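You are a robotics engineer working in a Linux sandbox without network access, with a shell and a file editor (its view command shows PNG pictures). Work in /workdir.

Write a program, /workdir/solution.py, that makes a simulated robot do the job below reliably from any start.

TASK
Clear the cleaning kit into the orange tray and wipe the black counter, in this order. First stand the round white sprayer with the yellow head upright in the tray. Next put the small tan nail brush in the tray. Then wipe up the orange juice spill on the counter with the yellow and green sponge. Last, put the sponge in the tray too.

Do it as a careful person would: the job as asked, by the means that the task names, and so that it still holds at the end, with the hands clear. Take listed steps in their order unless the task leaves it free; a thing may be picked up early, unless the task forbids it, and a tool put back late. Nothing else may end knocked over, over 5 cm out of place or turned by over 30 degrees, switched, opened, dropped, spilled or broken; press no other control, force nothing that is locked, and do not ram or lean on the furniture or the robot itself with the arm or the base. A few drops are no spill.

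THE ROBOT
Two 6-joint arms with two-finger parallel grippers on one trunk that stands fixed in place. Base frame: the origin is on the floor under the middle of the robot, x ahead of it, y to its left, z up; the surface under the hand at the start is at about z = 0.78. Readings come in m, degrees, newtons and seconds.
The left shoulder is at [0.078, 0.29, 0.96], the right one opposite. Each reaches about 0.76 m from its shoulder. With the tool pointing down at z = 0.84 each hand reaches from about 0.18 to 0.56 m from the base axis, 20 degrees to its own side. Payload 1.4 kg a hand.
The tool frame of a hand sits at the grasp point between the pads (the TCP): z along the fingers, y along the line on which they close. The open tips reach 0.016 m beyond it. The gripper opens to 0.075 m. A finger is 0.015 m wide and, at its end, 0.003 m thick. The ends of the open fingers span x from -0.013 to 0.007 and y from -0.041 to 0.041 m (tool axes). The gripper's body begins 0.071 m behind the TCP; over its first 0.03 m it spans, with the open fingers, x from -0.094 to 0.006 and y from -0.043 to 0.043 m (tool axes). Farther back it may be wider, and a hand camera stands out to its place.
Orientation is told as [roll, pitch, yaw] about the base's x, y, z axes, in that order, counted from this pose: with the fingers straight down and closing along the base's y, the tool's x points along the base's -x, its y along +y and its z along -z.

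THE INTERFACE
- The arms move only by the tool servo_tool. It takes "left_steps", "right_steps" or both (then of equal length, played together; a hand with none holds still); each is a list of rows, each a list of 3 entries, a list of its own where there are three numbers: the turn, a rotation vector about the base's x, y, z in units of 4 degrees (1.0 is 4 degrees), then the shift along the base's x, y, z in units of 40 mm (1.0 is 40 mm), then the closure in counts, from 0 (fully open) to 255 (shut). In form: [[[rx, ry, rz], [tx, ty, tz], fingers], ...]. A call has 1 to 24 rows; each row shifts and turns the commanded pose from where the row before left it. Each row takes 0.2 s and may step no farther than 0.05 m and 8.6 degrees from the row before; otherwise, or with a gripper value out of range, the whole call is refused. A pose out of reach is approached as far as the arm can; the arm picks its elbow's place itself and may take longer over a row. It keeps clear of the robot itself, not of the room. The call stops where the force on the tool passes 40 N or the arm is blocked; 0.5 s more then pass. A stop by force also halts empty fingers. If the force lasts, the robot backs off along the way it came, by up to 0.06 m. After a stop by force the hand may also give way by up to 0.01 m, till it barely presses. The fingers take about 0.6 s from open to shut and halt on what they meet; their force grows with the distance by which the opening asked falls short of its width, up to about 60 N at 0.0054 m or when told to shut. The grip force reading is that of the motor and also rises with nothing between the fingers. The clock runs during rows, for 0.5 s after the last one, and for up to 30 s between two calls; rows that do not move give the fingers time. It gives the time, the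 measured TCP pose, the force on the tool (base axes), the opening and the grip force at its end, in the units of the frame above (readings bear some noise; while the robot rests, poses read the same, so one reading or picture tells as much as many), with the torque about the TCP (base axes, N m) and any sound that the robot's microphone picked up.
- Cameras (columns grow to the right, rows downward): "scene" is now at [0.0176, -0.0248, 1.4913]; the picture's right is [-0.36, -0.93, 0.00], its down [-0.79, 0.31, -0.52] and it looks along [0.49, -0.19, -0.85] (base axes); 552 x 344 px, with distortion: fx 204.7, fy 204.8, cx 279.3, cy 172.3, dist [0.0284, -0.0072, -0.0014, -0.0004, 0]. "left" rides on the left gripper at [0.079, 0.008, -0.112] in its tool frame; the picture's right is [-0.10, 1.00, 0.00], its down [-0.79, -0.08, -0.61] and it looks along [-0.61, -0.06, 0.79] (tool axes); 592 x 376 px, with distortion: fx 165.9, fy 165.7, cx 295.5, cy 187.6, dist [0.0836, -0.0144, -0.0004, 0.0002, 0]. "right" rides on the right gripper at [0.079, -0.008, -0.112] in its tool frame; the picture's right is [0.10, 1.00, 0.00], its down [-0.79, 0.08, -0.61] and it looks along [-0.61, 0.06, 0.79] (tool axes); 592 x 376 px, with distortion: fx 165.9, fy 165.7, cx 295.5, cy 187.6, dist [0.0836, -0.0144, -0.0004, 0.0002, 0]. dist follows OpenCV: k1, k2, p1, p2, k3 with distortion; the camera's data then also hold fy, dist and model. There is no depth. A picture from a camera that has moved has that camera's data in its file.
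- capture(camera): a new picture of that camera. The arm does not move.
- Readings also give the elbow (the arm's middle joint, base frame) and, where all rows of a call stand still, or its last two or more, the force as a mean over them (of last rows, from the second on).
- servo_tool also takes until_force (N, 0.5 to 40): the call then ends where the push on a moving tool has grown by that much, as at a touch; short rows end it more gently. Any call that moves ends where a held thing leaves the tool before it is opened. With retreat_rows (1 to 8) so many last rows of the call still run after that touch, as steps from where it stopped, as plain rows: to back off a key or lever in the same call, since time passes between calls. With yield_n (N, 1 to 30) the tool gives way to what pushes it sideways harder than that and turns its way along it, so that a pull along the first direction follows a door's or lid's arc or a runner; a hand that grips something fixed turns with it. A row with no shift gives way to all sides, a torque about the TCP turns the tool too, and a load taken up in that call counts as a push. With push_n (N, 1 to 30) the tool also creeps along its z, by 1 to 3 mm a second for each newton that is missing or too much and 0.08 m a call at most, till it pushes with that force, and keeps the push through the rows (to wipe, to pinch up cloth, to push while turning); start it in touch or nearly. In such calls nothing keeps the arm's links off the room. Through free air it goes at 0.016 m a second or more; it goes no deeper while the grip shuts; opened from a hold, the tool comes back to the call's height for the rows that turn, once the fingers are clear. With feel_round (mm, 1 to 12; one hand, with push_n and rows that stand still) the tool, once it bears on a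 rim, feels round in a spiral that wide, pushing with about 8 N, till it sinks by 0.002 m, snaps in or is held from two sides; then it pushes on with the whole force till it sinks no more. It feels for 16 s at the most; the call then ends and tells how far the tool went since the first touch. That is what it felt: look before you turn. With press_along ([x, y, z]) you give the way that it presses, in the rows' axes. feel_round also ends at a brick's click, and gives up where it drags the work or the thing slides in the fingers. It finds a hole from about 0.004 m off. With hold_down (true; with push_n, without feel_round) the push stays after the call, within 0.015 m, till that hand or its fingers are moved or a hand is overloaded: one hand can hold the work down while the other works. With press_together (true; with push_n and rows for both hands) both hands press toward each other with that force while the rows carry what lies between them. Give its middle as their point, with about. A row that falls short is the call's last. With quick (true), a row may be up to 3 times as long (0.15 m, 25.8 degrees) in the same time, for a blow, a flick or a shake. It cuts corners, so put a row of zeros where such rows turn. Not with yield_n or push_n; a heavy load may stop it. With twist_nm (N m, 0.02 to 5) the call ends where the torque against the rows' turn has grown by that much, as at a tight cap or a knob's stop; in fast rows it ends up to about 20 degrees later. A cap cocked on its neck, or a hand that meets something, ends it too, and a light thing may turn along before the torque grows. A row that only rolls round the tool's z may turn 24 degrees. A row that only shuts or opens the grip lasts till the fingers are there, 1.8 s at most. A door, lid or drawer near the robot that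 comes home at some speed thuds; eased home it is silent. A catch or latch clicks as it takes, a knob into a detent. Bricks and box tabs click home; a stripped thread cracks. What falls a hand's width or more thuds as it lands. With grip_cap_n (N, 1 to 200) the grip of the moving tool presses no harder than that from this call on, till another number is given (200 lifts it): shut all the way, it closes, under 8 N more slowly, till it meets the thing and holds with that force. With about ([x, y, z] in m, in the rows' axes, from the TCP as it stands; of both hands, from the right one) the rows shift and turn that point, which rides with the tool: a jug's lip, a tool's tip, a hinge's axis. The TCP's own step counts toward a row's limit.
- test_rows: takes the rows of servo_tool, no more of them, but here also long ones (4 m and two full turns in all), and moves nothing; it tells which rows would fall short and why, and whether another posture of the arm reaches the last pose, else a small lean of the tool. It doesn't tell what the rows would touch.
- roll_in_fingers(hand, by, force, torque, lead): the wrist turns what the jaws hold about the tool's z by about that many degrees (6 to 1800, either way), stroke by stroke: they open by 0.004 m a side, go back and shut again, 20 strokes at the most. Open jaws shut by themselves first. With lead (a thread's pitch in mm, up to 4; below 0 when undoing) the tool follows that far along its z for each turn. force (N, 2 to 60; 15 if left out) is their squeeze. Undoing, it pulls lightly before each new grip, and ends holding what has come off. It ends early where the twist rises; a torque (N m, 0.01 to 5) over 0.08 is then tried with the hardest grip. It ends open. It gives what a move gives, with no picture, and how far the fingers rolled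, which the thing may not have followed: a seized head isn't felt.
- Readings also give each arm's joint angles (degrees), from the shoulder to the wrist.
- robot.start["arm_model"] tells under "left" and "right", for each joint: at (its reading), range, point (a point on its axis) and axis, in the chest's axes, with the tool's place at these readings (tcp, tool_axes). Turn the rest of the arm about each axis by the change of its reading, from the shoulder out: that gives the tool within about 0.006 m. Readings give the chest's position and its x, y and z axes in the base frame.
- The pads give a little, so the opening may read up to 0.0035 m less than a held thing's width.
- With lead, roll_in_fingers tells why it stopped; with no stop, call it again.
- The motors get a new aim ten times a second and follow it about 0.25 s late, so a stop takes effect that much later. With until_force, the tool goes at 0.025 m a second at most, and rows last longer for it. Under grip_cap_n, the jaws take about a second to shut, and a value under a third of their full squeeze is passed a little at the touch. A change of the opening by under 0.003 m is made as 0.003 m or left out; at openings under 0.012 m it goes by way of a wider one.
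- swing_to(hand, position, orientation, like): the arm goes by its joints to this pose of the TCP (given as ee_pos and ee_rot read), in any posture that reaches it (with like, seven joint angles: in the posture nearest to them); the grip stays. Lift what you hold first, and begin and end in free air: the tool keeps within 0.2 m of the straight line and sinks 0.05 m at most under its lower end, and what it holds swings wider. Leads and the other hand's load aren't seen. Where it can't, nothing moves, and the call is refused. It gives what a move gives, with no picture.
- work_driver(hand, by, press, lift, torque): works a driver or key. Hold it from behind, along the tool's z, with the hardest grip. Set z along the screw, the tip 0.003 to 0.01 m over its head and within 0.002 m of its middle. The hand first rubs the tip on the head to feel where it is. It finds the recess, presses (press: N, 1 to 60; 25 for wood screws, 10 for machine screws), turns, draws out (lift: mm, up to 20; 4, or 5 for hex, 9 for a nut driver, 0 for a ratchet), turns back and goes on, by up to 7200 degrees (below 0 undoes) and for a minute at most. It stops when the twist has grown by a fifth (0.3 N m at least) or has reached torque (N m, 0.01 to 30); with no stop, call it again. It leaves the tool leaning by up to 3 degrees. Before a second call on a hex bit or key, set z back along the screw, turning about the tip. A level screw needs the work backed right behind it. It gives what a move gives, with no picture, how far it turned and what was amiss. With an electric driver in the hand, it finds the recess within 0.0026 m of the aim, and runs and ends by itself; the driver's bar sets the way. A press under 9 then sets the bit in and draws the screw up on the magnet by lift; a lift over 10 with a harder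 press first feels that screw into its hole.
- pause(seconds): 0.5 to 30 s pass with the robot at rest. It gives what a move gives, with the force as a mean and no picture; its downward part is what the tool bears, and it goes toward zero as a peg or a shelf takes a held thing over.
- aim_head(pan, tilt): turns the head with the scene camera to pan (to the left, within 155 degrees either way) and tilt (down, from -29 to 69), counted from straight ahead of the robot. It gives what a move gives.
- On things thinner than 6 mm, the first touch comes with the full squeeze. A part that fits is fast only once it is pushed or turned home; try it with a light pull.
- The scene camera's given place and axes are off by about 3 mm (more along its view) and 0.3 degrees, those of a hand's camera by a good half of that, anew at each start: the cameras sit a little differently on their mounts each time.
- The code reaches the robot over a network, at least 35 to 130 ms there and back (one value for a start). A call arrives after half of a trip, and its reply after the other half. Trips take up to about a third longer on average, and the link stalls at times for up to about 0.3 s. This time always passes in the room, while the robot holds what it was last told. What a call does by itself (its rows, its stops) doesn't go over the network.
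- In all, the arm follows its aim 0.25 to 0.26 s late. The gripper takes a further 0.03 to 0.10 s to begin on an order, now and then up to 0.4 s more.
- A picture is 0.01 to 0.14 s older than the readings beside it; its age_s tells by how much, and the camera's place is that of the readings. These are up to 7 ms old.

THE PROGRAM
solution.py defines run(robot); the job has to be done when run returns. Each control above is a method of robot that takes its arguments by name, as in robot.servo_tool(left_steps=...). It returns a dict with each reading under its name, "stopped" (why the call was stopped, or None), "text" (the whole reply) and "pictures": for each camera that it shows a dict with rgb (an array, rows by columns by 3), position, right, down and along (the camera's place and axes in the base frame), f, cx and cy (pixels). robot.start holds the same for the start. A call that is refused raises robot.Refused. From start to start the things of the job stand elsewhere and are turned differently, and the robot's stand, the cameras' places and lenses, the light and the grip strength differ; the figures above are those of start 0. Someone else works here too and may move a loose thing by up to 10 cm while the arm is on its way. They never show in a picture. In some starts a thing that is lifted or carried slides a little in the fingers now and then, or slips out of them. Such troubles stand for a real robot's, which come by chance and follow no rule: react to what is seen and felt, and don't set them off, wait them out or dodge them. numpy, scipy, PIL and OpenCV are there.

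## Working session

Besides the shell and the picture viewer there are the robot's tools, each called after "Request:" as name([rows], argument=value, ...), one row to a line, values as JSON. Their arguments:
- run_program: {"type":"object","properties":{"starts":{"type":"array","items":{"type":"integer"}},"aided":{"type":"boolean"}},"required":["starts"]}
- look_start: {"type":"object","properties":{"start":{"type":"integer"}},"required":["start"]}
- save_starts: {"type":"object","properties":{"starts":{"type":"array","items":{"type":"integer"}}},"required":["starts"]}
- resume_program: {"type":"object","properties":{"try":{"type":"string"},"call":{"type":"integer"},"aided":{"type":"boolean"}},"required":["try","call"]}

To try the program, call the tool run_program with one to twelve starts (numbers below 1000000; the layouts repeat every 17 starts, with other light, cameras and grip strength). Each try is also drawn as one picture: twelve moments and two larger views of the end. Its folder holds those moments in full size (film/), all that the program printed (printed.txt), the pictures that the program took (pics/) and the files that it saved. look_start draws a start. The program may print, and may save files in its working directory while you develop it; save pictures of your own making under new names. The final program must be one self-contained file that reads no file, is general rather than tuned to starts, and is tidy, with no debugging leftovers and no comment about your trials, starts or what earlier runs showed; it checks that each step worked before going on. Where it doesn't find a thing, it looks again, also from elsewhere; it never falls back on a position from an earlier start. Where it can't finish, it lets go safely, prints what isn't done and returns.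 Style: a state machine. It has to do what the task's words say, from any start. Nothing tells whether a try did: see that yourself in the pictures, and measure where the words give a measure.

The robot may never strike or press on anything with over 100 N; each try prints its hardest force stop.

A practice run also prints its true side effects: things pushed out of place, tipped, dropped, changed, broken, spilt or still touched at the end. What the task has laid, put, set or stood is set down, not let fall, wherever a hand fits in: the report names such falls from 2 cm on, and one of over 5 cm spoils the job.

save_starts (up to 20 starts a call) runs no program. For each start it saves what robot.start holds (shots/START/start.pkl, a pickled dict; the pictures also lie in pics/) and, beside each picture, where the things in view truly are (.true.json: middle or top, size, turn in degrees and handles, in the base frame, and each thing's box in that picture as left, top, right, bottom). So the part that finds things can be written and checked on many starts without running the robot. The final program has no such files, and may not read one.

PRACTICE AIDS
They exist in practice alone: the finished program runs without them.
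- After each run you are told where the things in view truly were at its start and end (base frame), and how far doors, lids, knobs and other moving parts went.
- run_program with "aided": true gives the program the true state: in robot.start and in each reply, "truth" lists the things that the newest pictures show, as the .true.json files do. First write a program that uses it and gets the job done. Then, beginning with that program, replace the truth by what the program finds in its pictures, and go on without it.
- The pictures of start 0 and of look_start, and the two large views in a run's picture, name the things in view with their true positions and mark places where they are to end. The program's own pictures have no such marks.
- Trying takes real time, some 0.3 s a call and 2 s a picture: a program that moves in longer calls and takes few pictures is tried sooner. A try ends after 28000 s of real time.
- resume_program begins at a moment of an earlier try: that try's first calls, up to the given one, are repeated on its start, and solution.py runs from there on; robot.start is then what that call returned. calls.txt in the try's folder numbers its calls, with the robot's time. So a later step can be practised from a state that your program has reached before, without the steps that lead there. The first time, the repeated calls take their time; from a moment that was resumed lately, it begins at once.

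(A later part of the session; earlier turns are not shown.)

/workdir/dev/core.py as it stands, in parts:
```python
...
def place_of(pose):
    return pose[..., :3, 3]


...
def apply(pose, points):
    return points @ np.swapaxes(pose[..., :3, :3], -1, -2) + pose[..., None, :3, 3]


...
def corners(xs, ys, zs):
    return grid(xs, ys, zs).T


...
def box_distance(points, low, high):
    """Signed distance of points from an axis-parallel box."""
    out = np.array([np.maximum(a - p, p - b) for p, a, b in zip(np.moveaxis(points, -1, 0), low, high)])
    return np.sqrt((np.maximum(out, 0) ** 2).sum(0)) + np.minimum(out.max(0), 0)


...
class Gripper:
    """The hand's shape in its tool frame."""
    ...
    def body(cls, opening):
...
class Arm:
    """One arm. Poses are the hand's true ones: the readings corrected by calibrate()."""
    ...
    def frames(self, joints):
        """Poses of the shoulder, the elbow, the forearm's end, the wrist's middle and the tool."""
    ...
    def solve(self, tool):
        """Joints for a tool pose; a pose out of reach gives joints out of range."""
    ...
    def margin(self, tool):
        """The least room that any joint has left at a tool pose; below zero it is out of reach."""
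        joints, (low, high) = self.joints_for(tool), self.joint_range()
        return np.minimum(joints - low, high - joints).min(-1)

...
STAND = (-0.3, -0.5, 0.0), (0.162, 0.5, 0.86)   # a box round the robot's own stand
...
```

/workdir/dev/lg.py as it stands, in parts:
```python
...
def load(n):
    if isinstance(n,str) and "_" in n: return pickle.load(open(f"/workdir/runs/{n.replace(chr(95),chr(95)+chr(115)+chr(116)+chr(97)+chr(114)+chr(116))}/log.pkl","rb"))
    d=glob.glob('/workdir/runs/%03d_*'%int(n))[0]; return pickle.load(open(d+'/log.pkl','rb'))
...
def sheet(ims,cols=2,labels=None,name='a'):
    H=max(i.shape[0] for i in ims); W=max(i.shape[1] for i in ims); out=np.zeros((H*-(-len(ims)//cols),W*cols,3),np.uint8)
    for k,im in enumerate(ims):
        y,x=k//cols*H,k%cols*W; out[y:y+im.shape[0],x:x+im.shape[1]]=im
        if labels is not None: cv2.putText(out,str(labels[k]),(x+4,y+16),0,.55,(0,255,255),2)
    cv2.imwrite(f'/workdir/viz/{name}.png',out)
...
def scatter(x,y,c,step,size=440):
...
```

View /workdir/viz/a.png

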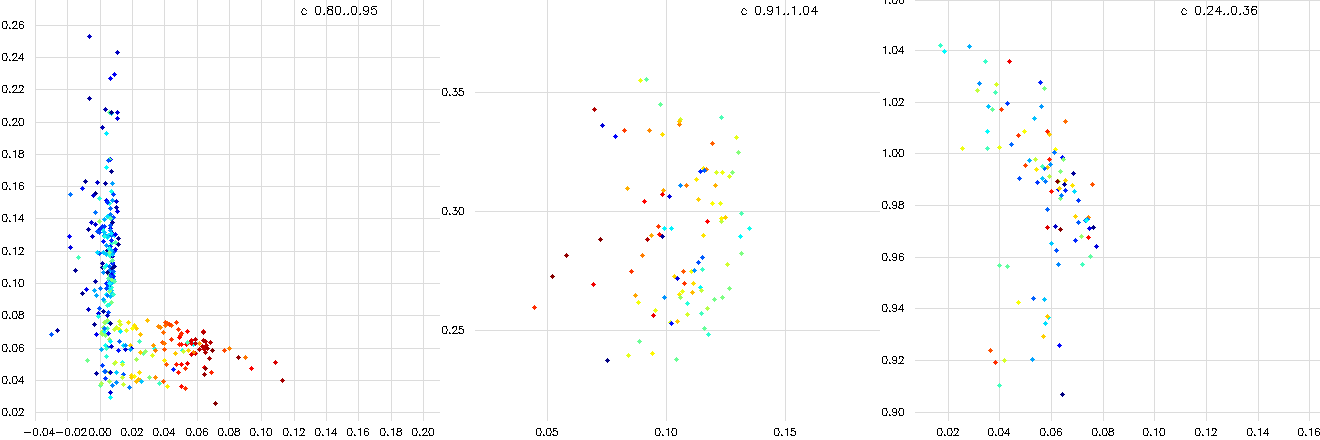

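```bash
cd /workdir; cat > dev/t62.py <<'EOF'
import sys; sys.path.insert(0,'/workdir/dev')
from lg import *
B=pickle.load(open('/workdir/dev/B.pkl','rb'))
log=load('035_86010')
class R:
    def __init__(s,st): s.start=st
arm=Arm(R(log[0][2]),'left')
q=arm.solve(B); ch=arm.frames(q)
ok=arm.margin(B)>2; print(ok.mean())
hull=np.vstack([corners((-0.094,0.01),(-0.055,0,0.055),(-0.058,-0.10)),corners((0.071,0.101),(-0.021,0,0.021),(-0.136,-0.107))])
ims=[]
for pts in (Gripper.body(0.063),hull):
    P=apply(B,pts)
    sh=np.linalg.norm(P-place_of(ch[0])[:,None],axis=-1).min(-1); st=box_distance(P,*STAND).min(-1)
    ims.append(scatter(st[ok],sh[ok],B[ok,2,3],.02))
    room=np.minimum(sh-.058,st-.012); print(np.percentile(room[ok],[0,5,25,50,75,95,99,100]).round(4))
    for k in np.flatnonzero(ok&(room>0.002)): print(q[k].round(0),place_of(B[k]).round(3),place_of(ch[2][k]).round(3),place_of(ch[3][k]).round(3),sh[k].round(3),st[k].round(3))
sheet(ims,2)
EOF
python3 dev/t62.py
```

```text
0.9940828402366864
[-0.0314 -0.0209 -0.0096 -0.0017  0.0109  0.0372  0.0508  0.0612]
[ -2. -14. 143.  55. 103. -28.] [0.187 0.362 0.881] [0.243 0.307 1.11 ] [0.238 0.307 1.036] 0.073 0.068
[ -9. -23. 136.  72.  96.  16.] [0.162 0.321 0.928] [0.224 0.326 1.164] [0.218 0.325 1.09 ] 0.081 0.121
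[ 55.   4. 125.  53.  98.  86.] [0.19  0.075 0.872] [0.213 0.081 1.117] [0.212 0.082 1.043] 0.188 0.069
[-22.  -0. 142.  47.  91.  41.] [0.206 0.33  0.837] [0.262 0.381 1.069] [0.251 0.376 0.996] 0.095 0.04
[ -2. -19. 146.  55. 112.  78.] [0.207 0.327 0.865] [0.225 0.306 1.109] [0.222 0.306 1.035] 0.083 0.06
[ 57.  -3. 137.  23.  86.  -8.] [0.207 0.064 0.856] [0.183 0.112 1.095] [0.199 0.088 1.027] 0.112 0.046
[ 44.   7. 138.  38.  88. -45.] [0.218 0.184 0.816] [0.233 0.132 1.055] [0.229 0.135 0.981] 0.131 0.016
[-23. -32. 147.  61. 115.  82.] [0.174 0.38  0.89 ] [0.178 0.349 1.133] [0.182 0.351 1.059] 0.061 0.078
[-36. -20. 153.  32.  95.  43.] [0.218 0.393 0.844] [0.182 0.387 1.086] [0.198 0.399 1.015] 0.088 0.031
[ 29.   3. 133.  55.  85.  81.] [0.203 0.154 0.859] [0.276 0.182 1.09 ] [0.263 0.188 1.017] 0.142 0.066
[-57. -13. 146.  60.  52. -97.] [0.187 0.374 0.866] [0.157 0.453 1.093] [0.148 0.438 1.021] 0.083 0.023
[ 25.   3. 135.  54.  85.  -2.] [0.191 0.223 0.856] [0.28  0.197 1.081] [0.267 0.204 1.009] 0.061 0.06
[ 16. -21. 149.  51. 111.  67.] [0.202 0.281 0.858] [0.21  0.257 1.102] [0.211 0.257 1.028] 0.077 0.053
[  2.   4. 141.  50. 100. -54.] [0.206 0.359 0.841] [0.289 0.291 1.058] [0.27  0.292 0.987] 0.108 0.043
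[ 66. -30. 158.  12. 104.   2.] [0.192 0.096 0.881] [0.108 0.192 1.087] [0.127 0.147 1.031] 0.073 0.028
[ 38.  -6. 144.  36.  62. -82.] [0.213 0.132 0.843] [0.218 0.176 1.084] [0.226 0.171 1.01 ] 0.152 0.033
[ 50. -11. 148.  11.  71. -25.] [0.207 0.066 0.858] [0.177 0.161 1.08 ] [0.202 0.131 1.017] 0.122 0.024
[ 15. -18. 161.  15.  90.  25.] [0.235 0.233 0.814] [0.189 0.266 1.051] [0.216 0.258 0.983] 0.072 0.015
[ 29.   8. 143.  29.  70.  81.] [0.206 0.106 0.821] [0.26  0.187 1.036] [0.26  0.187 0.962] 0.176 0.016
[ 51.   3. 132.  38.  89.  16.] [0.196 0.108 0.848] [0.217 0.107 1.092] [0.222 0.1   1.018] 0.099 0.047
[ 33. -21. 150.  60. 125. 115.] [0.207 0.278 0.863] [0.188 0.216 1.097] [0.178 0.222 1.024] 0.075 0.029
[ 36. -11. 149.  34.  87.  50.] [0.186 0.156 0.838] [0.205 0.194 1.078] [0.214 0.188 1.005] 0.114 0.027
[ 35.  -7. 142.  47.  93.  49.] [0.181 0.185 0.849] [0.227 0.182 1.089] [0.224 0.184 1.016] 0.111 0.048
[ -2. -16. 134.  68.  82.  -6.] [0.183 0.287 0.918] [0.251 0.307 1.152] [0.243 0.307 1.078] 0.077 0.11
[  6.  -2. 140.  54.  90. -47.] [0.203 0.318 0.853] [0.279 0.277 1.082] [0.264 0.278 1.01 ] 0.095 0.059
[ 48.  18. 127.  33.  56. -86.] [0.217 0.037 0.81 ] [0.254 0.081 1.047] [0.256 0.078 0.973] 0.241 0.025
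[ 51.   6. 128.  45.  68. -79.] [0.208 0.081 0.852] [0.227 0.094 1.097] [0.228 0.093 1.023] 0.194 0.052
[ 32. -17. 147.  56. 102. -61.] [0.204 0.295 0.875] [0.204 0.21  1.101] [0.197 0.214 1.027] 0.076 0.05
[-23. -18. 148.  45.  96. -89.] [0.206 0.428 0.865] [0.211 0.363 1.099] [0.217 0.366 1.025] 0.112 0.053
[ 55.   1. 140.  19.  84. -36.] [0.223 0.079 0.83 ] [0.189 0.114 1.07 ] [0.203 0.094 1.   ] 0.142 0.014
[-25. -21. 156.  31. 113.  71.] [0.218 0.404 0.835] [0.189 0.36  1.075] [0.205 0.367 1.003] 0.109 0.017
[-32. -18. 147.  42.  95. -45.] [0.18  0.431 0.865] [0.201 0.389 1.104] [0.21  0.395 1.03 ] 0.101 0.052
[-41. -10. 145.  40.  89.  33.] [0.212 0.397 0.848] [0.204 0.426 1.09 ] [0.21  0.431 1.016] 0.079 0.041
[  14.   -9.  153.   36.   53. -102.] [0.219 0.194 0.825] [0.225 0.261 1.058] [0.225 0.26  0.984] 0.116 0.015
[ 24. -23. 158.  26.  51. -69.] [0.209 0.154 0.852] [0.181 0.245 1.073] [0.204 0.235 1.004] 0.115 0.022
[ 14. -21. 154.  41.  96.  89.] [0.218 0.231 0.84 ] [0.201 0.264 1.082] [0.209 0.262 1.009] 0.098 0.03
[-31.  -3. 138.  50.  98. -86.] [0.196 0.461 0.862] [0.25  0.416 1.094] [0.245 0.413 1.02 ] 0.14 0.061
[-48.  -4. 146.  37.  67. -75.] [0.206 0.426 0.823] [0.192 0.448 1.067] [0.193 0.449 0.993] 0.132 0.016
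[  7. -18. 152.  53. 125. 109.] [0.209 0.344 0.851] [0.216 0.28  1.084] [0.207 0.281 1.011] 0.083 0.028
[-26. -24. 154.  41.  92.  58.] [0.214 0.34  0.848] [0.185 0.362 1.09 ] [0.196 0.367 1.017] 0.083 0.037
[-70. -29. 140.  68.  85.  19.] [0.123 0.387 0.918] [0.108 0.434 1.157] [0.109 0.435 1.083] 0.062 0.109
[-38.  12. 129.  59.  88.  35.] [0.209 0.376 0.854] [0.277 0.47  1.068] [0.258 0.455 0.998] 0.117 0.044
[ 42.  -6. 137.  44.  86.  81.] [0.196 0.104 0.872] [0.223 0.155 1.108] [0.228 0.151 1.034] 0.162 0.064
[ 52.   2. 137.  42. 110.  98.] [0.215 0.126 0.832] [0.203 0.115 1.077] [0.201 0.117 1.003] 0.167 0.022
[ 51.   1. 134.  40.  91.  73.] [0.189 0.081 0.854] [0.213 0.114 1.095] [0.218 0.109 1.022] 0.18 0.047
[ -3. -13. 147.  53.  95.  88.] [0.207 0.28  0.848] [0.239 0.31  1.089] [0.229 0.309 1.016] 0.092 0.052
[ -6. -18. 145.  53.  96. -51.] [0.197 0.365 0.878] [0.229 0.316 1.114] [0.229 0.316 1.04 ] 0.08 0.071
[ 20. -15. 145.  51.  90. -45.] [0.205 0.279 0.864] [0.227 0.239 1.104] [0.226 0.239 1.03 ] 0.087 0.062
[-46. -28. 159.  31.  66. -70.] [0.207 0.408 0.842] [0.143 0.386 1.077] [0.159 0.402 1.007] 0.098 0.019
[-39. -31. 133.  81.  70. -77.] [0.158 0.355 0.95 ] [0.166 0.385 1.194] [0.163 0.382 1.12 ] 0.062 0.134
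[-39.   2. 139.  48.  93.  65.] [0.214 0.383 0.835] [0.239 0.445 1.071] [0.229 0.437 0.998] 0.124 0.036
[ 42.  -3. 140.  35.  79. -26.] [0.209 0.151 0.84 ] [0.222 0.154 1.084] [0.229 0.148 1.01 ] 0.084 0.039
[ -1. -11. 149.  43. 103.  58.] [0.209 0.303 0.831] [0.237 0.303 1.075] [0.236 0.303 1.001] 0.094 0.033
[ -8. -17. 156.  31. 104.  51.] [0.222 0.333 0.823] [0.206 0.322 1.067] [0.22  0.324 0.994] 0.096 0.016
[ 50.   6. 137.  24.  85. -12.] [0.219 0.102 0.821] [0.216 0.116 1.065] [0.227 0.103 0.992] 0.107 0.017
[  15.   -0.  143.   50.   62. -101.] [0.209 0.218 0.827] [0.267 0.244 1.063] [0.25  0.249 0.991] 0.121 0.027
[ 44.  -3. 141.  37.  80. -51.] [0.211 0.161 0.834] [0.215 0.152 1.079] [0.219 0.148 1.006] 0.132 0.032
[ 65.   6. 131.  51.  99. -69.] [0.209 0.134 0.857] [0.169 0.064 1.085] [0.165 0.073 1.012] 0.158 0.034
[ 47.  -2. 134.  48.  89. -27.] [0.207 0.169 0.866] [0.22  0.13  1.107] [0.221 0.13  1.033] 0.09 0.064
[ 58.  -4. 141.  14.  84. -21.] [0.211 0.051 0.853] [0.172 0.119 1.085] [0.191 0.089 1.019] 0.128 0.034
[-51.   6. 128.  58.  88. -30.] [0.159 0.446 0.867] [0.229 0.506 1.094] [0.219 0.493 1.021] 0.103 0.055
[ 26. -14. 153.  33.  62. -92.] [0.221 0.179 0.832] [0.205 0.23  1.071] [0.215 0.225 0.998] 0.123 0.022
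[ 47.   4. 128.  57.  93. -19.] [0.203 0.179 0.874] [0.238 0.108 1.105] [0.23  0.116 1.032] 0.093 0.064
[ 54.   6. 130.  40.  95.  21.] [0.197 0.106 0.843] [0.213 0.087 1.087] [0.216 0.083 1.013] 0.111 0.037
[ 47.   8. 136.  31.  69. -85.] [0.228 0.093 0.814] [0.231 0.117 1.058] [0.235 0.113 0.984] 0.203 0.024
[-37. -11. 136.  64.  96.  -7.] [0.145 0.393 0.899] [0.222 0.423 1.128] [0.213 0.416 1.055] 0.062 0.093
[ 47. -17. 152.  38. 106.  48.] [0.178 0.194 0.837] [0.167 0.184 1.082] [0.173 0.177 1.008] 0.086 0.024
[-11.  -0. 146.  42.  88. -80.] [0.214 0.367 0.816] [0.262 0.338 1.054] [0.251 0.336 0.981] 0.126 0.021
[ 26. -33. 153.  44.  86. -39.] [0.203 0.25  0.868] [0.165 0.249 1.11 ] [0.184 0.24  1.039] 0.063 0.054
[ -6.   5. 142.  46. 106. -28.] [0.191 0.382 0.838] [0.286 0.324 1.051] [0.27  0.323 0.979] 0.081 0.029
[ 50. -25. 148.  68. 131. 111.] [0.193 0.262 0.889] [0.155 0.188 1.114] [0.145 0.2   1.042] 0.062 0.04
[-27.  -2. 139.  51. 101. -22.] [0.173 0.412 0.861] [0.259 0.401 1.087] [0.25  0.397 1.014] 0.068 0.054
[ -69.   -4.  143.   43.   61. -101.] [0.173 0.482 0.837] [0.134 0.496 1.078] [0.133 0.494 1.004] 0.144 0.02
[ 41. -38. 161.  20. 106.  27.] [0.232 0.184 0.866] [0.132 0.237 1.083] [0.165 0.208 1.023] 0.067 0.024
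[-54.  -2. 141.  41.  83.  70.] [0.228 0.425 0.842] [0.188 0.475 1.076] [0.188 0.475 1.002] 0.143 0.026
[ 41.  10. 134.  49.  91.  42.] [0.174 0.168 0.828] [0.256 0.132 1.055] [0.244 0.143 0.983] 0.12 0.021
[  1.  -4. 148.  47.  72. -98.] [0.21  0.288 0.818] [0.254 0.296 1.06 ] [0.239 0.296 0.987] 0.107 0.019
[ 57.  -4. 141.  10.  80.  -2.] [0.204 0.026 0.862] [0.176 0.12  1.085] [0.198 0.086 1.023] 0.136 0.031
[-62.  -1. 137.  45.  77.  42.] [0.208 0.434 0.861] [0.167 0.5   1.089] [0.166 0.498 1.015] 0.125 0.036
[ 30. -10. 145.  44.  76. -62.] [0.208 0.21  0.844] [0.222 0.206 1.089] [0.224 0.205 1.015] 0.11 0.043
[ 51. -15. 136.  64. 100.  -6.] [0.167 0.221 0.907] [0.182 0.152 1.14 ] [0.178 0.156 1.066] 0.061 0.086
[ 23. -14. 156.  21.  49. -59.] [0.213 0.149 0.84 ] [0.202 0.24  1.062] [0.223 0.232 0.991] 0.127 0.019
[  7.  -0. 144.  45.  80.  47.] [0.199 0.222 0.835] [0.271 0.273 1.061] [0.26  0.275 0.988] 0.11 0.034
[ 51.  -3. 136.  28.  79.  -3.] [0.202 0.08  0.86 ] [0.204 0.124 1.099] [0.218 0.106 1.029] 0.102 0.056
[ 34. -14. 141.  61. 108. 102.] [0.202 0.214 0.873] [0.216 0.193 1.118] [0.208 0.199 1.045] 0.095 0.067
[ 24.  -7. 142.  50.  92.  84.] [0.204 0.193 0.849] [0.245 0.216 1.09 ] [0.238 0.219 1.016] 0.119 0.051
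[ 19.  -3. 147.  42.  93. -55.] [0.214 0.295 0.824] [0.248 0.237 1.059] [0.24  0.239 0.985] 0.105 0.025
[-51. -14. 148.  45.  62. -99.] [0.21  0.422 0.85 ] [0.171 0.436 1.091] [0.172 0.438 1.017] 0.118 0.031
[-17.  -6. 147.  48.  75. -99.] [0.214 0.347 0.827] [0.246 0.358 1.07 ] [0.234 0.354 0.997] 0.11 0.026
[ 27. -24. 152.  31.  54. -52.] [0.204 0.147 0.871] [0.187 0.235 1.095] [0.21  0.223 1.026] 0.106 0.032
[  8. -33. 135.  77.  97.  37.] [0.154 0.28  0.946] [0.185 0.281 1.189] [0.187 0.281 1.115] 0.063 0.138
[ 45.   8. 136.  34.  66. -93.] [0.224 0.097 0.816] [0.235 0.123 1.059] [0.237 0.121 0.985] 0.194 0.026
[ 55.   4. 134.  23.  83. -12.] [0.214 0.062 0.837] [0.203 0.098 1.079] [0.216 0.079 1.009] 0.126 0.031
[-41.  -3. 144.  42.  94.  81.] [0.225 0.4   0.83 ] [0.217 0.437 1.072] [0.215 0.435 0.998] 0.138 0.032
[ 45. -18. 133.  79. 100. -26.] [0.158 0.269 0.943] [0.192 0.168 1.161] [0.179 0.181 1.089] 0.065 0.109
[  6. -35. 163.  29. 113.  38.] [0.224 0.322 0.842] [0.16  0.289 1.074] [0.188 0.286 1.006] 0.064 0.018
[  7. -28. 154.  49.  59. -98.] [0.209 0.235 0.859] [0.187 0.285 1.096] [0.194 0.284 1.023] 0.081 0.035
[-70. -17. 139.  62.  81.  15.] [0.139 0.404 0.901] [0.124 0.472 1.134] [0.122 0.467 1.06 ] 0.061 0.081
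[ 14. -21. 138.  67.  88.  18.] [0.161 0.254 0.911] [0.227 0.259 1.146] [0.221 0.261 1.072] 0.07 0.108
[ 59. -15. 145.  45. 114.  76.] [0.183 0.153 0.861] [0.152 0.147 1.104] [0.156 0.141 1.031] 0.117 0.049
[ 36. -27. 161.  16. 100.  21.] [0.235 0.188 0.843] [0.156 0.23  1.07 ] [0.187 0.208 1.007] 0.07 0.019
[ -7. -16. 149.  45. 103. -53.] [0.2   0.388 0.861] [0.227 0.32  1.09 ] [0.229 0.32  1.016] 0.091 0.047
[ 33. -27. 147.  55. 107.  91.] [0.199 0.215 0.878] [0.179 0.222 1.123] [0.184 0.218 1.049] 0.087 0.066
[ -8. -22. 155.  40.  77. -41.] [0.199 0.31  0.838] [0.199 0.32  1.082] [0.209 0.321 1.009] 0.062 0.034
[-14. -25. 159.  31. 112.  70.] [0.225 0.365 0.834] [0.182 0.33  1.073] [0.201 0.335 1.001] 0.098 0.014
[ -2. -14. 143.  58.  84. -75.] [0.207 0.329 0.87 ] [0.244 0.307 1.111] [0.237 0.306 1.038] 0.086 0.072
[ 70.  -6. 133.  55.  83. -49.] [0.136 0.131 0.879] [0.137 0.09  1.12 ] [0.136 0.093 1.046] 0.121 0.073
[ 47.  17. 126.  37.  55. -78.] [0.211 0.052 0.818] [0.259 0.087 1.054] [0.26  0.086 0.98 ] 0.226 0.03
[-13.  -3. 140.  51. 101. -47.] [0.196 0.397 0.862] [0.272 0.349 1.086] [0.262 0.347 1.012] 0.106 0.058
[-63. -31. 149.  63.  58. -91.] [0.164 0.389 0.887] [0.119 0.413 1.126] [0.118 0.413 1.052] 0.06 0.064
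[  7. -37. 137.  72.  82.  14.] [0.158 0.254 0.947] [0.171 0.285 1.188] [0.182 0.284 1.115] 0.068 0.134
[-55. -22. 141.  64.  80.  18.] [0.159 0.369 0.905] [0.155 0.436 1.139] [0.153 0.434 1.065] 0.064 0.085
[ 45.  20. 128.  50.  97. -26.] [0.215 0.197 0.818] [0.265 0.091 1.031] [0.249 0.108 0.961] 0.113 0.015
[ 44.  17. 123.  58.  92. -10.] [0.204 0.18  0.849] [0.277 0.093 1.065] [0.261 0.108 0.994] 0.103 0.045
[ 29.   0. 140.  47.  64. -83.] [0.209 0.176 0.835] [0.255 0.19  1.075] [0.248 0.194 1.002] 0.139 0.036
[ 47.  13. 123.  62.  96. -22.] [0.208 0.191 0.869] [0.258 0.084 1.081] [0.243 0.101 1.011] 0.116 0.045
[ 42. -10. 143.  56.  97. -65.] [0.205 0.249 0.87 ] [0.204 0.171 1.099] [0.196 0.178 1.026] 0.089 0.052
[ 32.   3. 139.  42.  83. -21.] [0.204 0.205 0.831] [0.255 0.178 1.068] [0.251 0.18  0.994] 0.066 0.036
[ 38.  -6. 137.  54.  89. -41.] [0.206 0.22  0.871] [0.231 0.167 1.108] [0.226 0.171 1.035] 0.103 0.069
[ 24. -10. 147.  40.  86.  63.] [0.199 0.18  0.843] [0.229 0.223 1.081] [0.232 0.222 1.007] 0.115 0.038
[-23. -12. 144.  45. 103. -77.] [0.202 0.445 0.87 ] [0.234 0.373 1.097] [0.236 0.374 1.023] 0.128 0.058
[-24. -11. 141.  52.  93. -60.] [0.194 0.412 0.874] [0.239 0.38  1.111] [0.237 0.379 1.037] 0.104 0.071
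[-57. -30. 149.  64.  50. -91.] [0.186 0.362 0.893] [0.132 0.411 1.123] [0.13  0.407 1.049] 0.06 0.05
[ 21.  15. 137.  45.  87.  -1.] [0.19  0.24  0.811] [0.298 0.209 1.027] [0.278 0.216 0.957] 0.064 0.021
[-44.  -5. 140.  44.  91. -40.] [0.17  0.449 0.852] [0.214 0.447 1.092] [0.215 0.447 1.018] 0.106 0.048
[ 17. -14. 145.  53. 102.  73.] [0.203 0.249 0.857] [0.231 0.248 1.101] [0.227 0.249 1.028] 0.09 0.057
[ 52.   6. 134.  51. 101. -38.] [0.211 0.202 0.853] [0.215 0.103 1.074] [0.206 0.115 1.001] 0.118 0.022
[-29.  -2. 147.  33. 101. -52.] [0.19  0.446 0.827] [0.236 0.397 1.058] [0.239 0.399 0.984] 0.127 0.016
[ -9. -27. 162.  16.  82.  -0.] [0.253 0.31  0.832] [0.174 0.319 1.063] [0.209 0.325 0.998] 0.062 0.015
[-39.   2. 143.  35.  97. -95.] [0.19  0.488 0.822] [0.23  0.438 1.055] [0.229 0.437 0.981] 0.158 0.017
[-47.  -9. 148.  33.  83. -51.] [0.181 0.448 0.831] [0.186 0.433 1.076] [0.193 0.441 1.003] 0.117 0.025
[-0.0321 -0.0218 -0.0096 -0.0014  0.0111  0.0375  0.0529  0.063 ]
[ -2. -14. 143.  55. 103. -28.] [0.187 0.362 0.881] [0.243 0.307 1.11 ] [0.238 0.307 1.036] 0.074 0.07
[ -9. -23. 136.  72.  96.  16.] [0.162 0.321 0.928] [0.224 0.326 1.164] [0.218 0.325 1.09 ] 0.083 0.121
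[ 55.   4. 125.  53.  98.  86.] [0.19  0.075 0.872] [0.213 0.081 1.117] [0.212 0.082 1.043] 0.19 0.07
[-22.  -0. 142.  47.  91.  41.] [0.206 0.33  0.837] [0.262 0.381 1.069] [0.251 0.376 0.996] 0.095 0.042
[ -2. -19. 146.  55. 112.  78.] [0.207 0.327 0.865] [0.225 0.306 1.109] [0.222 0.306 1.035] 0.076 0.061
[ 57.  -3. 137.  23.  86.  -8.] [0.207 0.064 0.856] [0.183 0.112 1.095] [0.199 0.088 1.027] 0.112 0.047
[ 44.   7. 138.  38.  88. -45.] [0.218 0.184 0.816] [0.233 0.132 1.055] [0.229 0.135 0.981] 0.131 0.016
[-36. -20. 153.  32.  95.  43.] [0.218 0.393 0.844] [0.182 0.387 1.086] [0.198 0.399 1.015] 0.088 0.031
[ 29.   3. 133.  55.  85.  81.] [0.203 0.154 0.859] [0.276 0.182 1.09 ] [0.263 0.188 1.017] 0.146 0.067
[-57. -13. 146.  60.  52. -97.] [0.187 0.374 0.866] [0.157 0.453 1.093] [0.148 0.438 1.021] 0.077 0.023
[ 16. -21. 149.  51. 111.  67.] [0.202 0.281 0.858] [0.21  0.257 1.102] [0.211 0.257 1.028] 0.066 0.056
[  2.   4. 141.  50. 100. -54.] [0.206 0.359 0.841] [0.289 0.291 1.058] [0.27  0.292 0.987] 0.103 0.046
[ 66. -30. 158.  12. 104.   2.] [0.192 0.096 0.881] [0.108 0.192 1.087] [0.127 0.147 1.031] 0.073 0.028
[ 38.  -6. 144.  36.  62. -82.] [0.213 0.132 0.843] [0.218 0.176 1.084] [0.226 0.171 1.01 ] 0.143 0.033
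[ 50. -11. 148.  11.  71. -25.] [0.207 0.066 0.858] [0.177 0.161 1.08 ] [0.202 0.131 1.017] 0.122 0.024
[ 15. -18. 161.  15.  90.  25.] [0.235 0.233 0.814] [0.189 0.266 1.051] [0.216 0.258 0.983] 0.073 0.015
[ 29.   8. 143.  29.  70.  81.] [0.206 0.106 0.821] [0.26  0.187 1.036] [0.26  0.187 0.962] 0.167 0.017
[ 51.   3. 132.  38.  89.  16.] [0.196 0.108 0.848] [0.217 0.107 1.092] [0.222 0.1   1.018] 0.099 0.048
[ 33. -18. 135.  76.  95. -33.] [0.163 0.281 0.93 ] [0.214 0.201 1.155] [0.201 0.21  1.082] 0.06 0.107
[ 33. -21. 150.  60. 125. 115.] [0.207 0.278 0.863] [0.188 0.216 1.097] [0.178 0.222 1.024] 0.079 0.029
[ 36. -11. 149.  34.  87.  50.] [0.186 0.156 0.838] [0.205 0.194 1.078] [0.214 0.188 1.005] 0.109 0.027
[ 35.  -7. 142.  47.  93.  49.] [0.181 0.185 0.849] [0.227 0.182 1.089] [0.224 0.184 1.016] 0.102 0.048
[ -2. -16. 134.  68.  82.  -6.] [0.183 0.287 0.918] [0.251 0.307 1.152] [0.243 0.307 1.078] 0.075 0.11
[  6.  -2. 140.  54.  90. -47.] [0.203 0.318 0.853] [0.279 0.277 1.082] [0.264 0.278 1.01 ] 0.095 0.06
[ 48.  18. 127.  33.  56. -86.] [0.217 0.037 0.81 ] [0.254 0.081 1.047] [0.256 0.078 0.973] 0.233 0.045
[ 51.   6. 128.  45.  68. -79.] [0.208 0.081 0.852] [0.227 0.094 1.097] [0.228 0.093 1.023] 0.186 0.052
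[ 32. -17. 147.  56. 102. -61.] [0.204 0.295 0.875] [0.204 0.21  1.101] [0.197 0.214 1.027] 0.072 0.05
[-23. -18. 148.  45.  96. -89.] [0.206 0.428 0.865] [0.211 0.363 1.099] [0.217 0.366 1.025] 0.112 0.056
[ 55.   1. 140.  19.  84. -36.] [0.223 0.079 0.83 ] [0.189 0.114 1.07 ] [0.203 0.094 1.   ] 0.142 0.014
[-25. -21. 156.  31. 113.  71.] [0.218 0.404 0.835] [0.189 0.36  1.075] [0.205 0.367 1.003] 0.101 0.017
[-32. -18. 147.  42.  95. -45.] [0.18  0.431 0.865] [0.201 0.389 1.104] [0.21  0.395 1.03 ] 0.092 0.052
[-41. -10. 145.  40.  89.  33.] [0.212 0.397 0.848] [0.204 0.426 1.09 ] [0.21  0.431 1.016] 0.079 0.041
[  14.   -9.  153.   36.   53. -102.] [0.219 0.194 0.825] [0.225 0.261 1.058] [0.225 0.26  0.984] 0.111 0.019
[ 24. -23. 158.  26.  51. -69.] [0.209 0.154 0.852] [0.181 0.245 1.073] [0.204 0.235 1.004] 0.108 0.022
[ 14. -21. 154.  41.  96.  89.] [0.218 0.231 0.84 ] [0.201 0.264 1.082] [0.209 0.262 1.009] 0.101 0.031
[-31.  -3. 138.  50.  98. -86.] [0.196 0.461 0.862] [0.25  0.416 1.094] [0.245 0.413 1.02 ] 0.145 0.065
[-48.  -4. 146.  37.  67. -75.] [0.206 0.426 0.823] [0.192 0.448 1.067] [0.193 0.449 0.993] 0.122 0.017
[  7. -18. 152.  53. 125. 109.] [0.209 0.344 0.851] [0.216 0.28  1.084] [0.207 0.281 1.011] 0.087 0.028
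[-26. -24. 154.  41.  92.  58.] [0.214 0.34  0.848] [0.185 0.362 1.09 ] [0.196 0.367 1.017] 0.073 0.037
[-70. -29. 140.  68.  85.  19.] [0.123 0.387 0.918] [0.108 0.434 1.157] [0.109 0.435 1.083] 0.062 0.109
[-38.  12. 129.  59.  88.  35.] [0.209 0.376 0.854] [0.277 0.47  1.068] [0.258 0.455 0.998] 0.117 0.044
[ 42.  -6. 137.  44.  86.  81.] [0.196 0.104 0.872] [0.223 0.155 1.108] [0.228 0.151 1.034] 0.156 0.065
[ 52.   2. 137.  42. 110.  98.] [0.215 0.126 0.832] [0.203 0.115 1.077] [0.201 0.117 1.003] 0.161 0.022
[ 51.   1. 134.  40.  91.  73.] [0.189 0.081 0.854] [0.213 0.114 1.095] [0.218 0.109 1.022] 0.17 0.047
[ -3. -13. 147.  53.  95.  88.] [0.207 0.28  0.848] [0.239 0.31  1.089] [0.229 0.309 1.016] 0.095 0.052
[ -6. -18. 145.  53.  96. -51.] [0.197 0.365 0.878] [0.229 0.316 1.114] [0.229 0.316 1.04 ] 0.076 0.072
[ 20. -15. 145.  51.  90. -45.] [0.205 0.279 0.864] [0.227 0.239 1.104] [0.226 0.239 1.03 ] 0.079 0.062
[ -42.  -24.  141.   72.   81. -107.] [0.148 0.399 0.898] [0.178 0.406 1.142] [0.169 0.398 1.069] 0.068 0.093
[-46. -28. 159.  31.  66. -70.] [0.207 0.408 0.842] [0.143 0.386 1.077] [0.159 0.402 1.007] 0.09 0.019
[-39. -31. 133.  81.  70. -77.] [0.158 0.355 0.95 ] [0.166 0.385 1.194] [0.163 0.382 1.12 ] 0.062 0.134
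[-39.   2. 139.  48.  93.  65.] [0.214 0.383 0.835] [0.239 0.445 1.071] [0.229 0.437 0.998] 0.119 0.038
[ 42.  -3. 140.  35.  79. -26.] [0.209 0.151 0.84 ] [0.222 0.154 1.084] [0.229 0.148 1.01 ] 0.084 0.04
[ -1. -11. 149.  43. 103.  58.] [0.209 0.303 0.831] [0.237 0.303 1.075] [0.236 0.303 1.001] 0.083 0.034
[ -8. -17. 156.  31. 104.  51.] [0.222 0.333 0.823] [0.206 0.322 1.067] [0.22  0.324 0.994] 0.09 0.016
[ 50.   6. 137.  24.  85. -12.] [0.219 0.102 0.821] [0.216 0.116 1.065] [0.227 0.103 0.992] 0.107 0.017
[ 15. -17. 157.  32.  65. -92.] [0.226 0.224 0.822] [0.201 0.261 1.063] [0.211 0.259 0.99 ] 0.112 0.015
[  15.   -0.  143.   50.   62. -101.] [0.209 0.218 0.827] [0.267 0.244 1.063] [0.25  0.249 0.991] 0.124 0.028
[ 44.  -3. 141.  37.  80. -51.] [0.211 0.161 0.834] [0.215 0.152 1.079] [0.219 0.148 1.006] 0.132 0.032
[ 65.   6. 131.  51.  99. -69.] [0.209 0.134 0.857] [0.169 0.064 1.085] [0.165 0.073 1.012] 0.157 0.036
[ 47.  -2. 134.  48.  89. -27.] [0.207 0.169 0.866] [0.22  0.13  1.107] [0.221 0.13  1.033] 0.09 0.064
[ 58.  -4. 141.  14.  84. -21.] [0.211 0.051 0.853] [0.172 0.119 1.085] [0.191 0.089 1.019] 0.128 0.034
[-51.   6. 128.  58.  88. -30.] [0.159 0.446 0.867] [0.229 0.506 1.094] [0.219 0.493 1.021] 0.103 0.058
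[ 26. -14. 153.  33.  62. -92.] [0.221 0.179 0.832] [0.205 0.23  1.071] [0.215 0.225 0.998] 0.125 0.023
[ 47.   4. 128.  57.  93. -19.] [0.203 0.179 0.874] [0.238 0.108 1.105] [0.23  0.116 1.032] 0.093 0.065
[ 54.   6. 130.  40.  95.  21.] [0.197 0.106 0.843] [0.213 0.087 1.087] [0.216 0.083 1.013] 0.111 0.037
[ 47.   8. 136.  31.  69. -85.] [0.228 0.093 0.814] [0.231 0.117 1.058] [0.235 0.113 0.984] 0.194 0.039
[-37. -11. 136.  64.  96.  -7.] [0.145 0.393 0.899] [0.222 0.423 1.128] [0.213 0.416 1.055] 0.062 0.094
[ 47. -17. 152.  38. 106.  48.] [0.178 0.194 0.837] [0.167 0.184 1.082] [0.173 0.177 1.008] 0.084 0.024
[-11.  -0. 146.  42.  88. -80.] [0.214 0.367 0.816] [0.262 0.338 1.054] [0.251 0.336 0.981] 0.117 0.021
[ 29. -38. 138.  77.  93.  81.] [0.146 0.212 0.943] [0.157 0.246 1.185] [0.161 0.244 1.111] 0.067 0.138
[ 26. -33. 153.  44.  86. -39.] [0.203 0.25  0.868] [0.165 0.249 1.11 ] [0.184 0.24  1.039] 0.063 0.054
[ -6.   5. 142.  46. 106. -28.] [0.191 0.382 0.838] [0.286 0.324 1.051] [0.27  0.323 0.979] 0.081 0.03
[ 50. -25. 148.  68. 131. 111.] [0.193 0.262 0.889] [0.155 0.188 1.114] [0.145 0.2   1.042] 0.061 0.04
[-27.  -2. 139.  51. 101. -22.] [0.173 0.412 0.861] [0.259 0.401 1.087] [0.25  0.397 1.014] 0.068 0.055
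[ -69.   -4.  143.   43.   61. -101.] [0.173 0.482 0.837] [0.134 0.496 1.078] [0.133 0.494 1.004] 0.139 0.02
[ 41. -38. 161.  20. 106.  27.] [0.232 0.184 0.866] [0.132 0.237 1.083] [0.165 0.208 1.023] 0.067 0.024
[-54.  -2. 141.  41.  83.  70.] [0.228 0.425 0.842] [0.188 0.475 1.076] [0.188 0.475 1.002] 0.133 0.026
[ 41.  10. 134.  49.  91.  42.] [0.174 0.168 0.828] [0.256 0.132 1.055] [0.244 0.143 0.983] 0.12 0.021
[  1.  -4. 148.  47.  72. -98.] [0.21  0.288 0.818] [0.254 0.296 1.06 ] [0.239 0.296 0.987] 0.108 0.019
[ 57.  -4. 141.  10.  80.  -2.] [0.204 0.026 0.862] [0.176 0.12  1.085] [0.198 0.086 1.023] 0.136 0.031
[-62.  -1. 137.  45.  77.  42.] [0.208 0.434 0.861] [0.167 0.5   1.089] [0.166 0.498 1.015] 0.125 0.037
[ 30. -10. 145.  44.  76. -62.] [0.208 0.21  0.844] [0.222 0.206 1.089] [0.224 0.205 1.015] 0.099 0.043
[ 51. -15. 136.  64. 100.  -6.] [0.167 0.221 0.907] [0.182 0.152 1.14 ] [0.178 0.156 1.066] 0.061 0.086
[ 23. -14. 156.  21.  49. -59.] [0.213 0.149 0.84 ] [0.202 0.24  1.062] [0.223 0.232 0.991] 0.119 0.019
[  7.  -0. 144.  45.  80.  47.] [0.199 0.222 0.835] [0.271 0.273 1.061] [0.26  0.275 0.988] 0.099 0.034
[ 51.  -3. 136.  28.  79.  -3.] [0.202 0.08  0.86 ] [0.204 0.124 1.099] [0.218 0.106 1.029] 0.102 0.06
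[ 34. -14. 141.  61. 108. 102.] [0.202 0.214 0.873] [0.216 0.193 1.118] [0.208 0.199 1.045] 0.108 0.069
[ 26. -20. 145.  65.  95. 100.] [0.162 0.22  0.874] [0.209 0.229 1.115] [0.196 0.235 1.042] 0.07 0.07
[ 24.  -7. 142.  50.  92.  84.] [0.204 0.193 0.849] [0.245 0.216 1.09 ] [0.238 0.219 1.016] 0.119 0.052
[ 19.  -3. 147.  42.  93. -55.] [0.214 0.295 0.824] [0.248 0.237 1.059] [0.24  0.239 0.985] 0.095 0.026
[-52.  10. 136.  39.  84.  43.] [0.222 0.43  0.818] [0.216 0.5   1.051] [0.212 0.495 0.978] 0.135 0.016
[-51. -14. 148.  45.  62. -99.] [0.21  0.422 0.85 ] [0.171 0.436 1.091] [0.172 0.438 1.017] 0.118 0.031
[-17.  -6. 147.  48.  75. -99.] [0.214 0.347 0.827] [0.246 0.358 1.07 ] [0.234 0.354 0.997] 0.109 0.026
[ 27. -24. 152.  31.  54. -52.] [0.204 0.147 0.871] [0.187 0.235 1.095] [0.21  0.223 1.026] 0.104 0.032
[  8. -33. 135.  77.  97.  37.] [0.154 0.28  0.946] [0.185 0.281 1.189] [0.187 0.281 1.115] 0.063 0.138
[ 45.   8. 136.  34.  66. -93.] [0.224 0.097 0.816] [0.235 0.123 1.059] [0.237 0.121 0.985] 0.19 0.043
[ 55.   4. 134.  23.  83. -12.] [0.214 0.062 0.837] [0.203 0.098 1.079] [0.216 0.079 1.009] 0.126 0.031
[-41.  -3. 144.  42.  94.  81.] [0.225 0.4   0.83 ] [0.217 0.437 1.072] [0.215 0.435 0.998] 0.129 0.036
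[ 45. -18. 133.  79. 100. -26.] [0.158 0.269 0.943] [0.192 0.168 1.161] [0.179 0.181 1.089] 0.065 0.109
[  6. -35. 163.  29. 113.  38.] [0.224 0.322 0.842] [0.16  0.289 1.074] [0.188 0.286 1.006] 0.064 0.018
[  7. -28. 154.  49.  59. -98.] [0.209 0.235 0.859] [0.187 0.285 1.096] [0.194 0.284 1.023] 0.083 0.035
[-70. -17. 139.  62.  81.  15.] [0.139 0.404 0.901] [0.124 0.472 1.134] [0.122 0.467 1.06 ] 0.061 0.081
[ 14. -21. 138.  67.  88.  18.] [0.161 0.254 0.911] [0.227 0.259 1.146] [0.221 0.261 1.072] 0.071 0.109
[ 38. -33. 138.  77.  98.  27.] [0.124 0.253 0.935] [0.161 0.222 1.175] [0.159 0.224 1.101] 0.061 0.125
[ 59. -15. 145.  45. 114.  76.] [0.183 0.153 0.861] [0.152 0.147 1.104] [0.156 0.141 1.031] 0.107 0.049
[ 36. -27. 161.  16. 100.  21.] [0.235 0.188 0.843] [0.156 0.23  1.07 ] [0.187 0.208 1.007] 0.071 0.019
[ -7. -16. 149.  45. 103. -53.] [0.2   0.388 0.861] [0.227 0.32  1.09 ] [0.229 0.32  1.016] 0.081 0.05
[ 33. -27. 147.  55. 107.  91.] [0.199 0.215 0.878] [0.179 0.222 1.123] [0.184 0.218 1.049] 0.088 0.066
[ -8. -22. 155.  40.  77. -41.] [0.199 0.31  0.838] [0.199 0.32  1.082] [0.209 0.321 1.009] 0.062 0.036
[-14. -25. 159.  31. 112.  70.] [0.225 0.365 0.834] [0.182 0.33  1.073] [0.201 0.335 1.001] 0.091 0.014
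[ 58. -27. 147.  64. 103. 111.] [0.133 0.176 0.881] [0.135 0.18  1.127] [0.133 0.184 1.053] 0.066 0.073
[ -2. -14. 143.  58.  84. -75.] [0.207 0.329 0.87 ] [0.244 0.307 1.111] [0.237 0.306 1.038] 0.087 0.073
[ 70.  -6. 133.  55.  83. -49.] [0.136 0.131 0.879] [0.137 0.09  1.12 ] [0.136 0.093 1.046] 0.121 0.076
[ 47.  17. 126.  37.  55. -78.] [0.211 0.052 0.818] [0.259 0.087 1.054] [0.26  0.086 0.98 ] 0.216 0.034
[-13.  -3. 140.  51. 101. -47.] [0.196 0.397 0.862] [0.272 0.349 1.086] [0.262 0.347 1.012] 0.103 0.059
[  7. -37. 137.  72.  82.  14.] [0.158 0.254 0.947] [0.171 0.285 1.188] [0.182 0.284 1.115] 0.068 0.134
[-55. -22. 141.  64.  80.  18.] [0.159 0.369 0.905] [0.155 0.436 1.139] [0.153 0.434 1.065] 0.065 0.085
[ 45.  20. 128.  50.  97. -26.] [0.215 0.197 0.818] [0.265 0.091 1.031] [0.249 0.108 0.961] 0.113 0.018
[ 44.  17. 123.  58.  92. -10.] [0.204 0.18  0.849] [0.277 0.093 1.065] [0.261 0.108 0.994] 0.103 0.049
[ 29.   0. 140.  47.  64. -83.] [0.209 0.176 0.835] [0.255 0.19  1.075] [0.248 0.194 1.002] 0.13 0.036
[ 47.  13. 123.  62.  96. -22.] [0.208 0.191 0.869] [0.258 0.084 1.081] [0.243 0.101 1.011] 0.116 0.045
[ 42. -10. 143.  56.  97. -65.] [0.205 0.249 0.87 ] [0.204 0.171 1.099] [0.196 0.178 1.026] 0.089 0.054
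[ 32.   3. 139.  42.  83. -21.] [0.204 0.205 0.831] [0.255 0.178 1.068] [0.251 0.18  0.994] 0.066 0.036
[ 38.  -6. 137.  54.  89. -41.] [0.206 0.22  0.871] [0.231 0.167 1.108] [0.226 0.171 1.035] 0.103 0.069
[ 24. -10. 147.  40.  86.  63.] [0.199 0.18  0.843] [0.229 0.223 1.081] [0.232 0.222 1.007] 0.104 0.038
[-23. -12. 144.  45. 103. -77.] [0.202 0.445 0.87 ] [0.234 0.373 1.097] [0.236 0.374 1.023] 0.12 0.064
[-24. -11. 141.  52.  93. -60.] [0.194 0.412 0.874] [0.239 0.38  1.111] [0.237 0.379 1.037] 0.101 0.072
[ 13. -28. 143.  69.  73.  63.] [0.145 0.193 0.923] [0.199 0.268 1.143] [0.194 0.269 1.069] 0.067 0.087
[ 21.  15. 137.  45.  87.  -1.] [0.19  0.24  0.811] [0.298 0.209 1.027] [0.278 0.216 0.957] 0.06 0.021
[-44.  -5. 140.  44.  91. -40.] [0.17  0.449 0.852] [0.214 0.447 1.092] [0.215 0.447 1.018] 0.106 0.048
[ 17. -14. 145.  53. 102.  73.] [0.203 0.249 0.857] [0.231 0.248 1.101] [0.227 0.249 1.028] 0.085 0.059
[ 52.   6. 134.  51. 101. -38.] [0.211 0.202 0.853] [0.215 0.103 1.074] [0.206 0.115 1.001] 0.118 0.022
[-29.  -2. 147.  33. 101. -52.] [0.19  0.446 0.827] [0.236 0.397 1.058] [0.239 0.399 0.984] 0.121 0.016
[ -9. -27. 162.  16.  82.  -0.] [0.253 0.31  0.832] [0.174 0.319 1.063] [0.209 0.325 0.998] 0.061 0.015
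[ 34. -36. 144.  67.  86.  76.] [0.136 0.184 0.92 ] [0.157 0.236 1.157] [0.163 0.232 1.083] 0.068 0.108
[-39.   2. 143.  35.  97. -95.] [0.19  0.488 0.822] [0.23  0.438 1.055] [0.229 0.437 0.981] 0.151 0.022
[-47.  -9. 148.  33.  83. -51.] [0.181 0.448 0.831] [0.186 0.433 1.076] [0.193 0.441 1.003] 0.113 0.025
[-28. -42. 140.  72.  93.  77.] [0.187 0.327 0.941] [0.142 0.343 1.181] [0.153 0.349 1.108] 0.06 0.128
```

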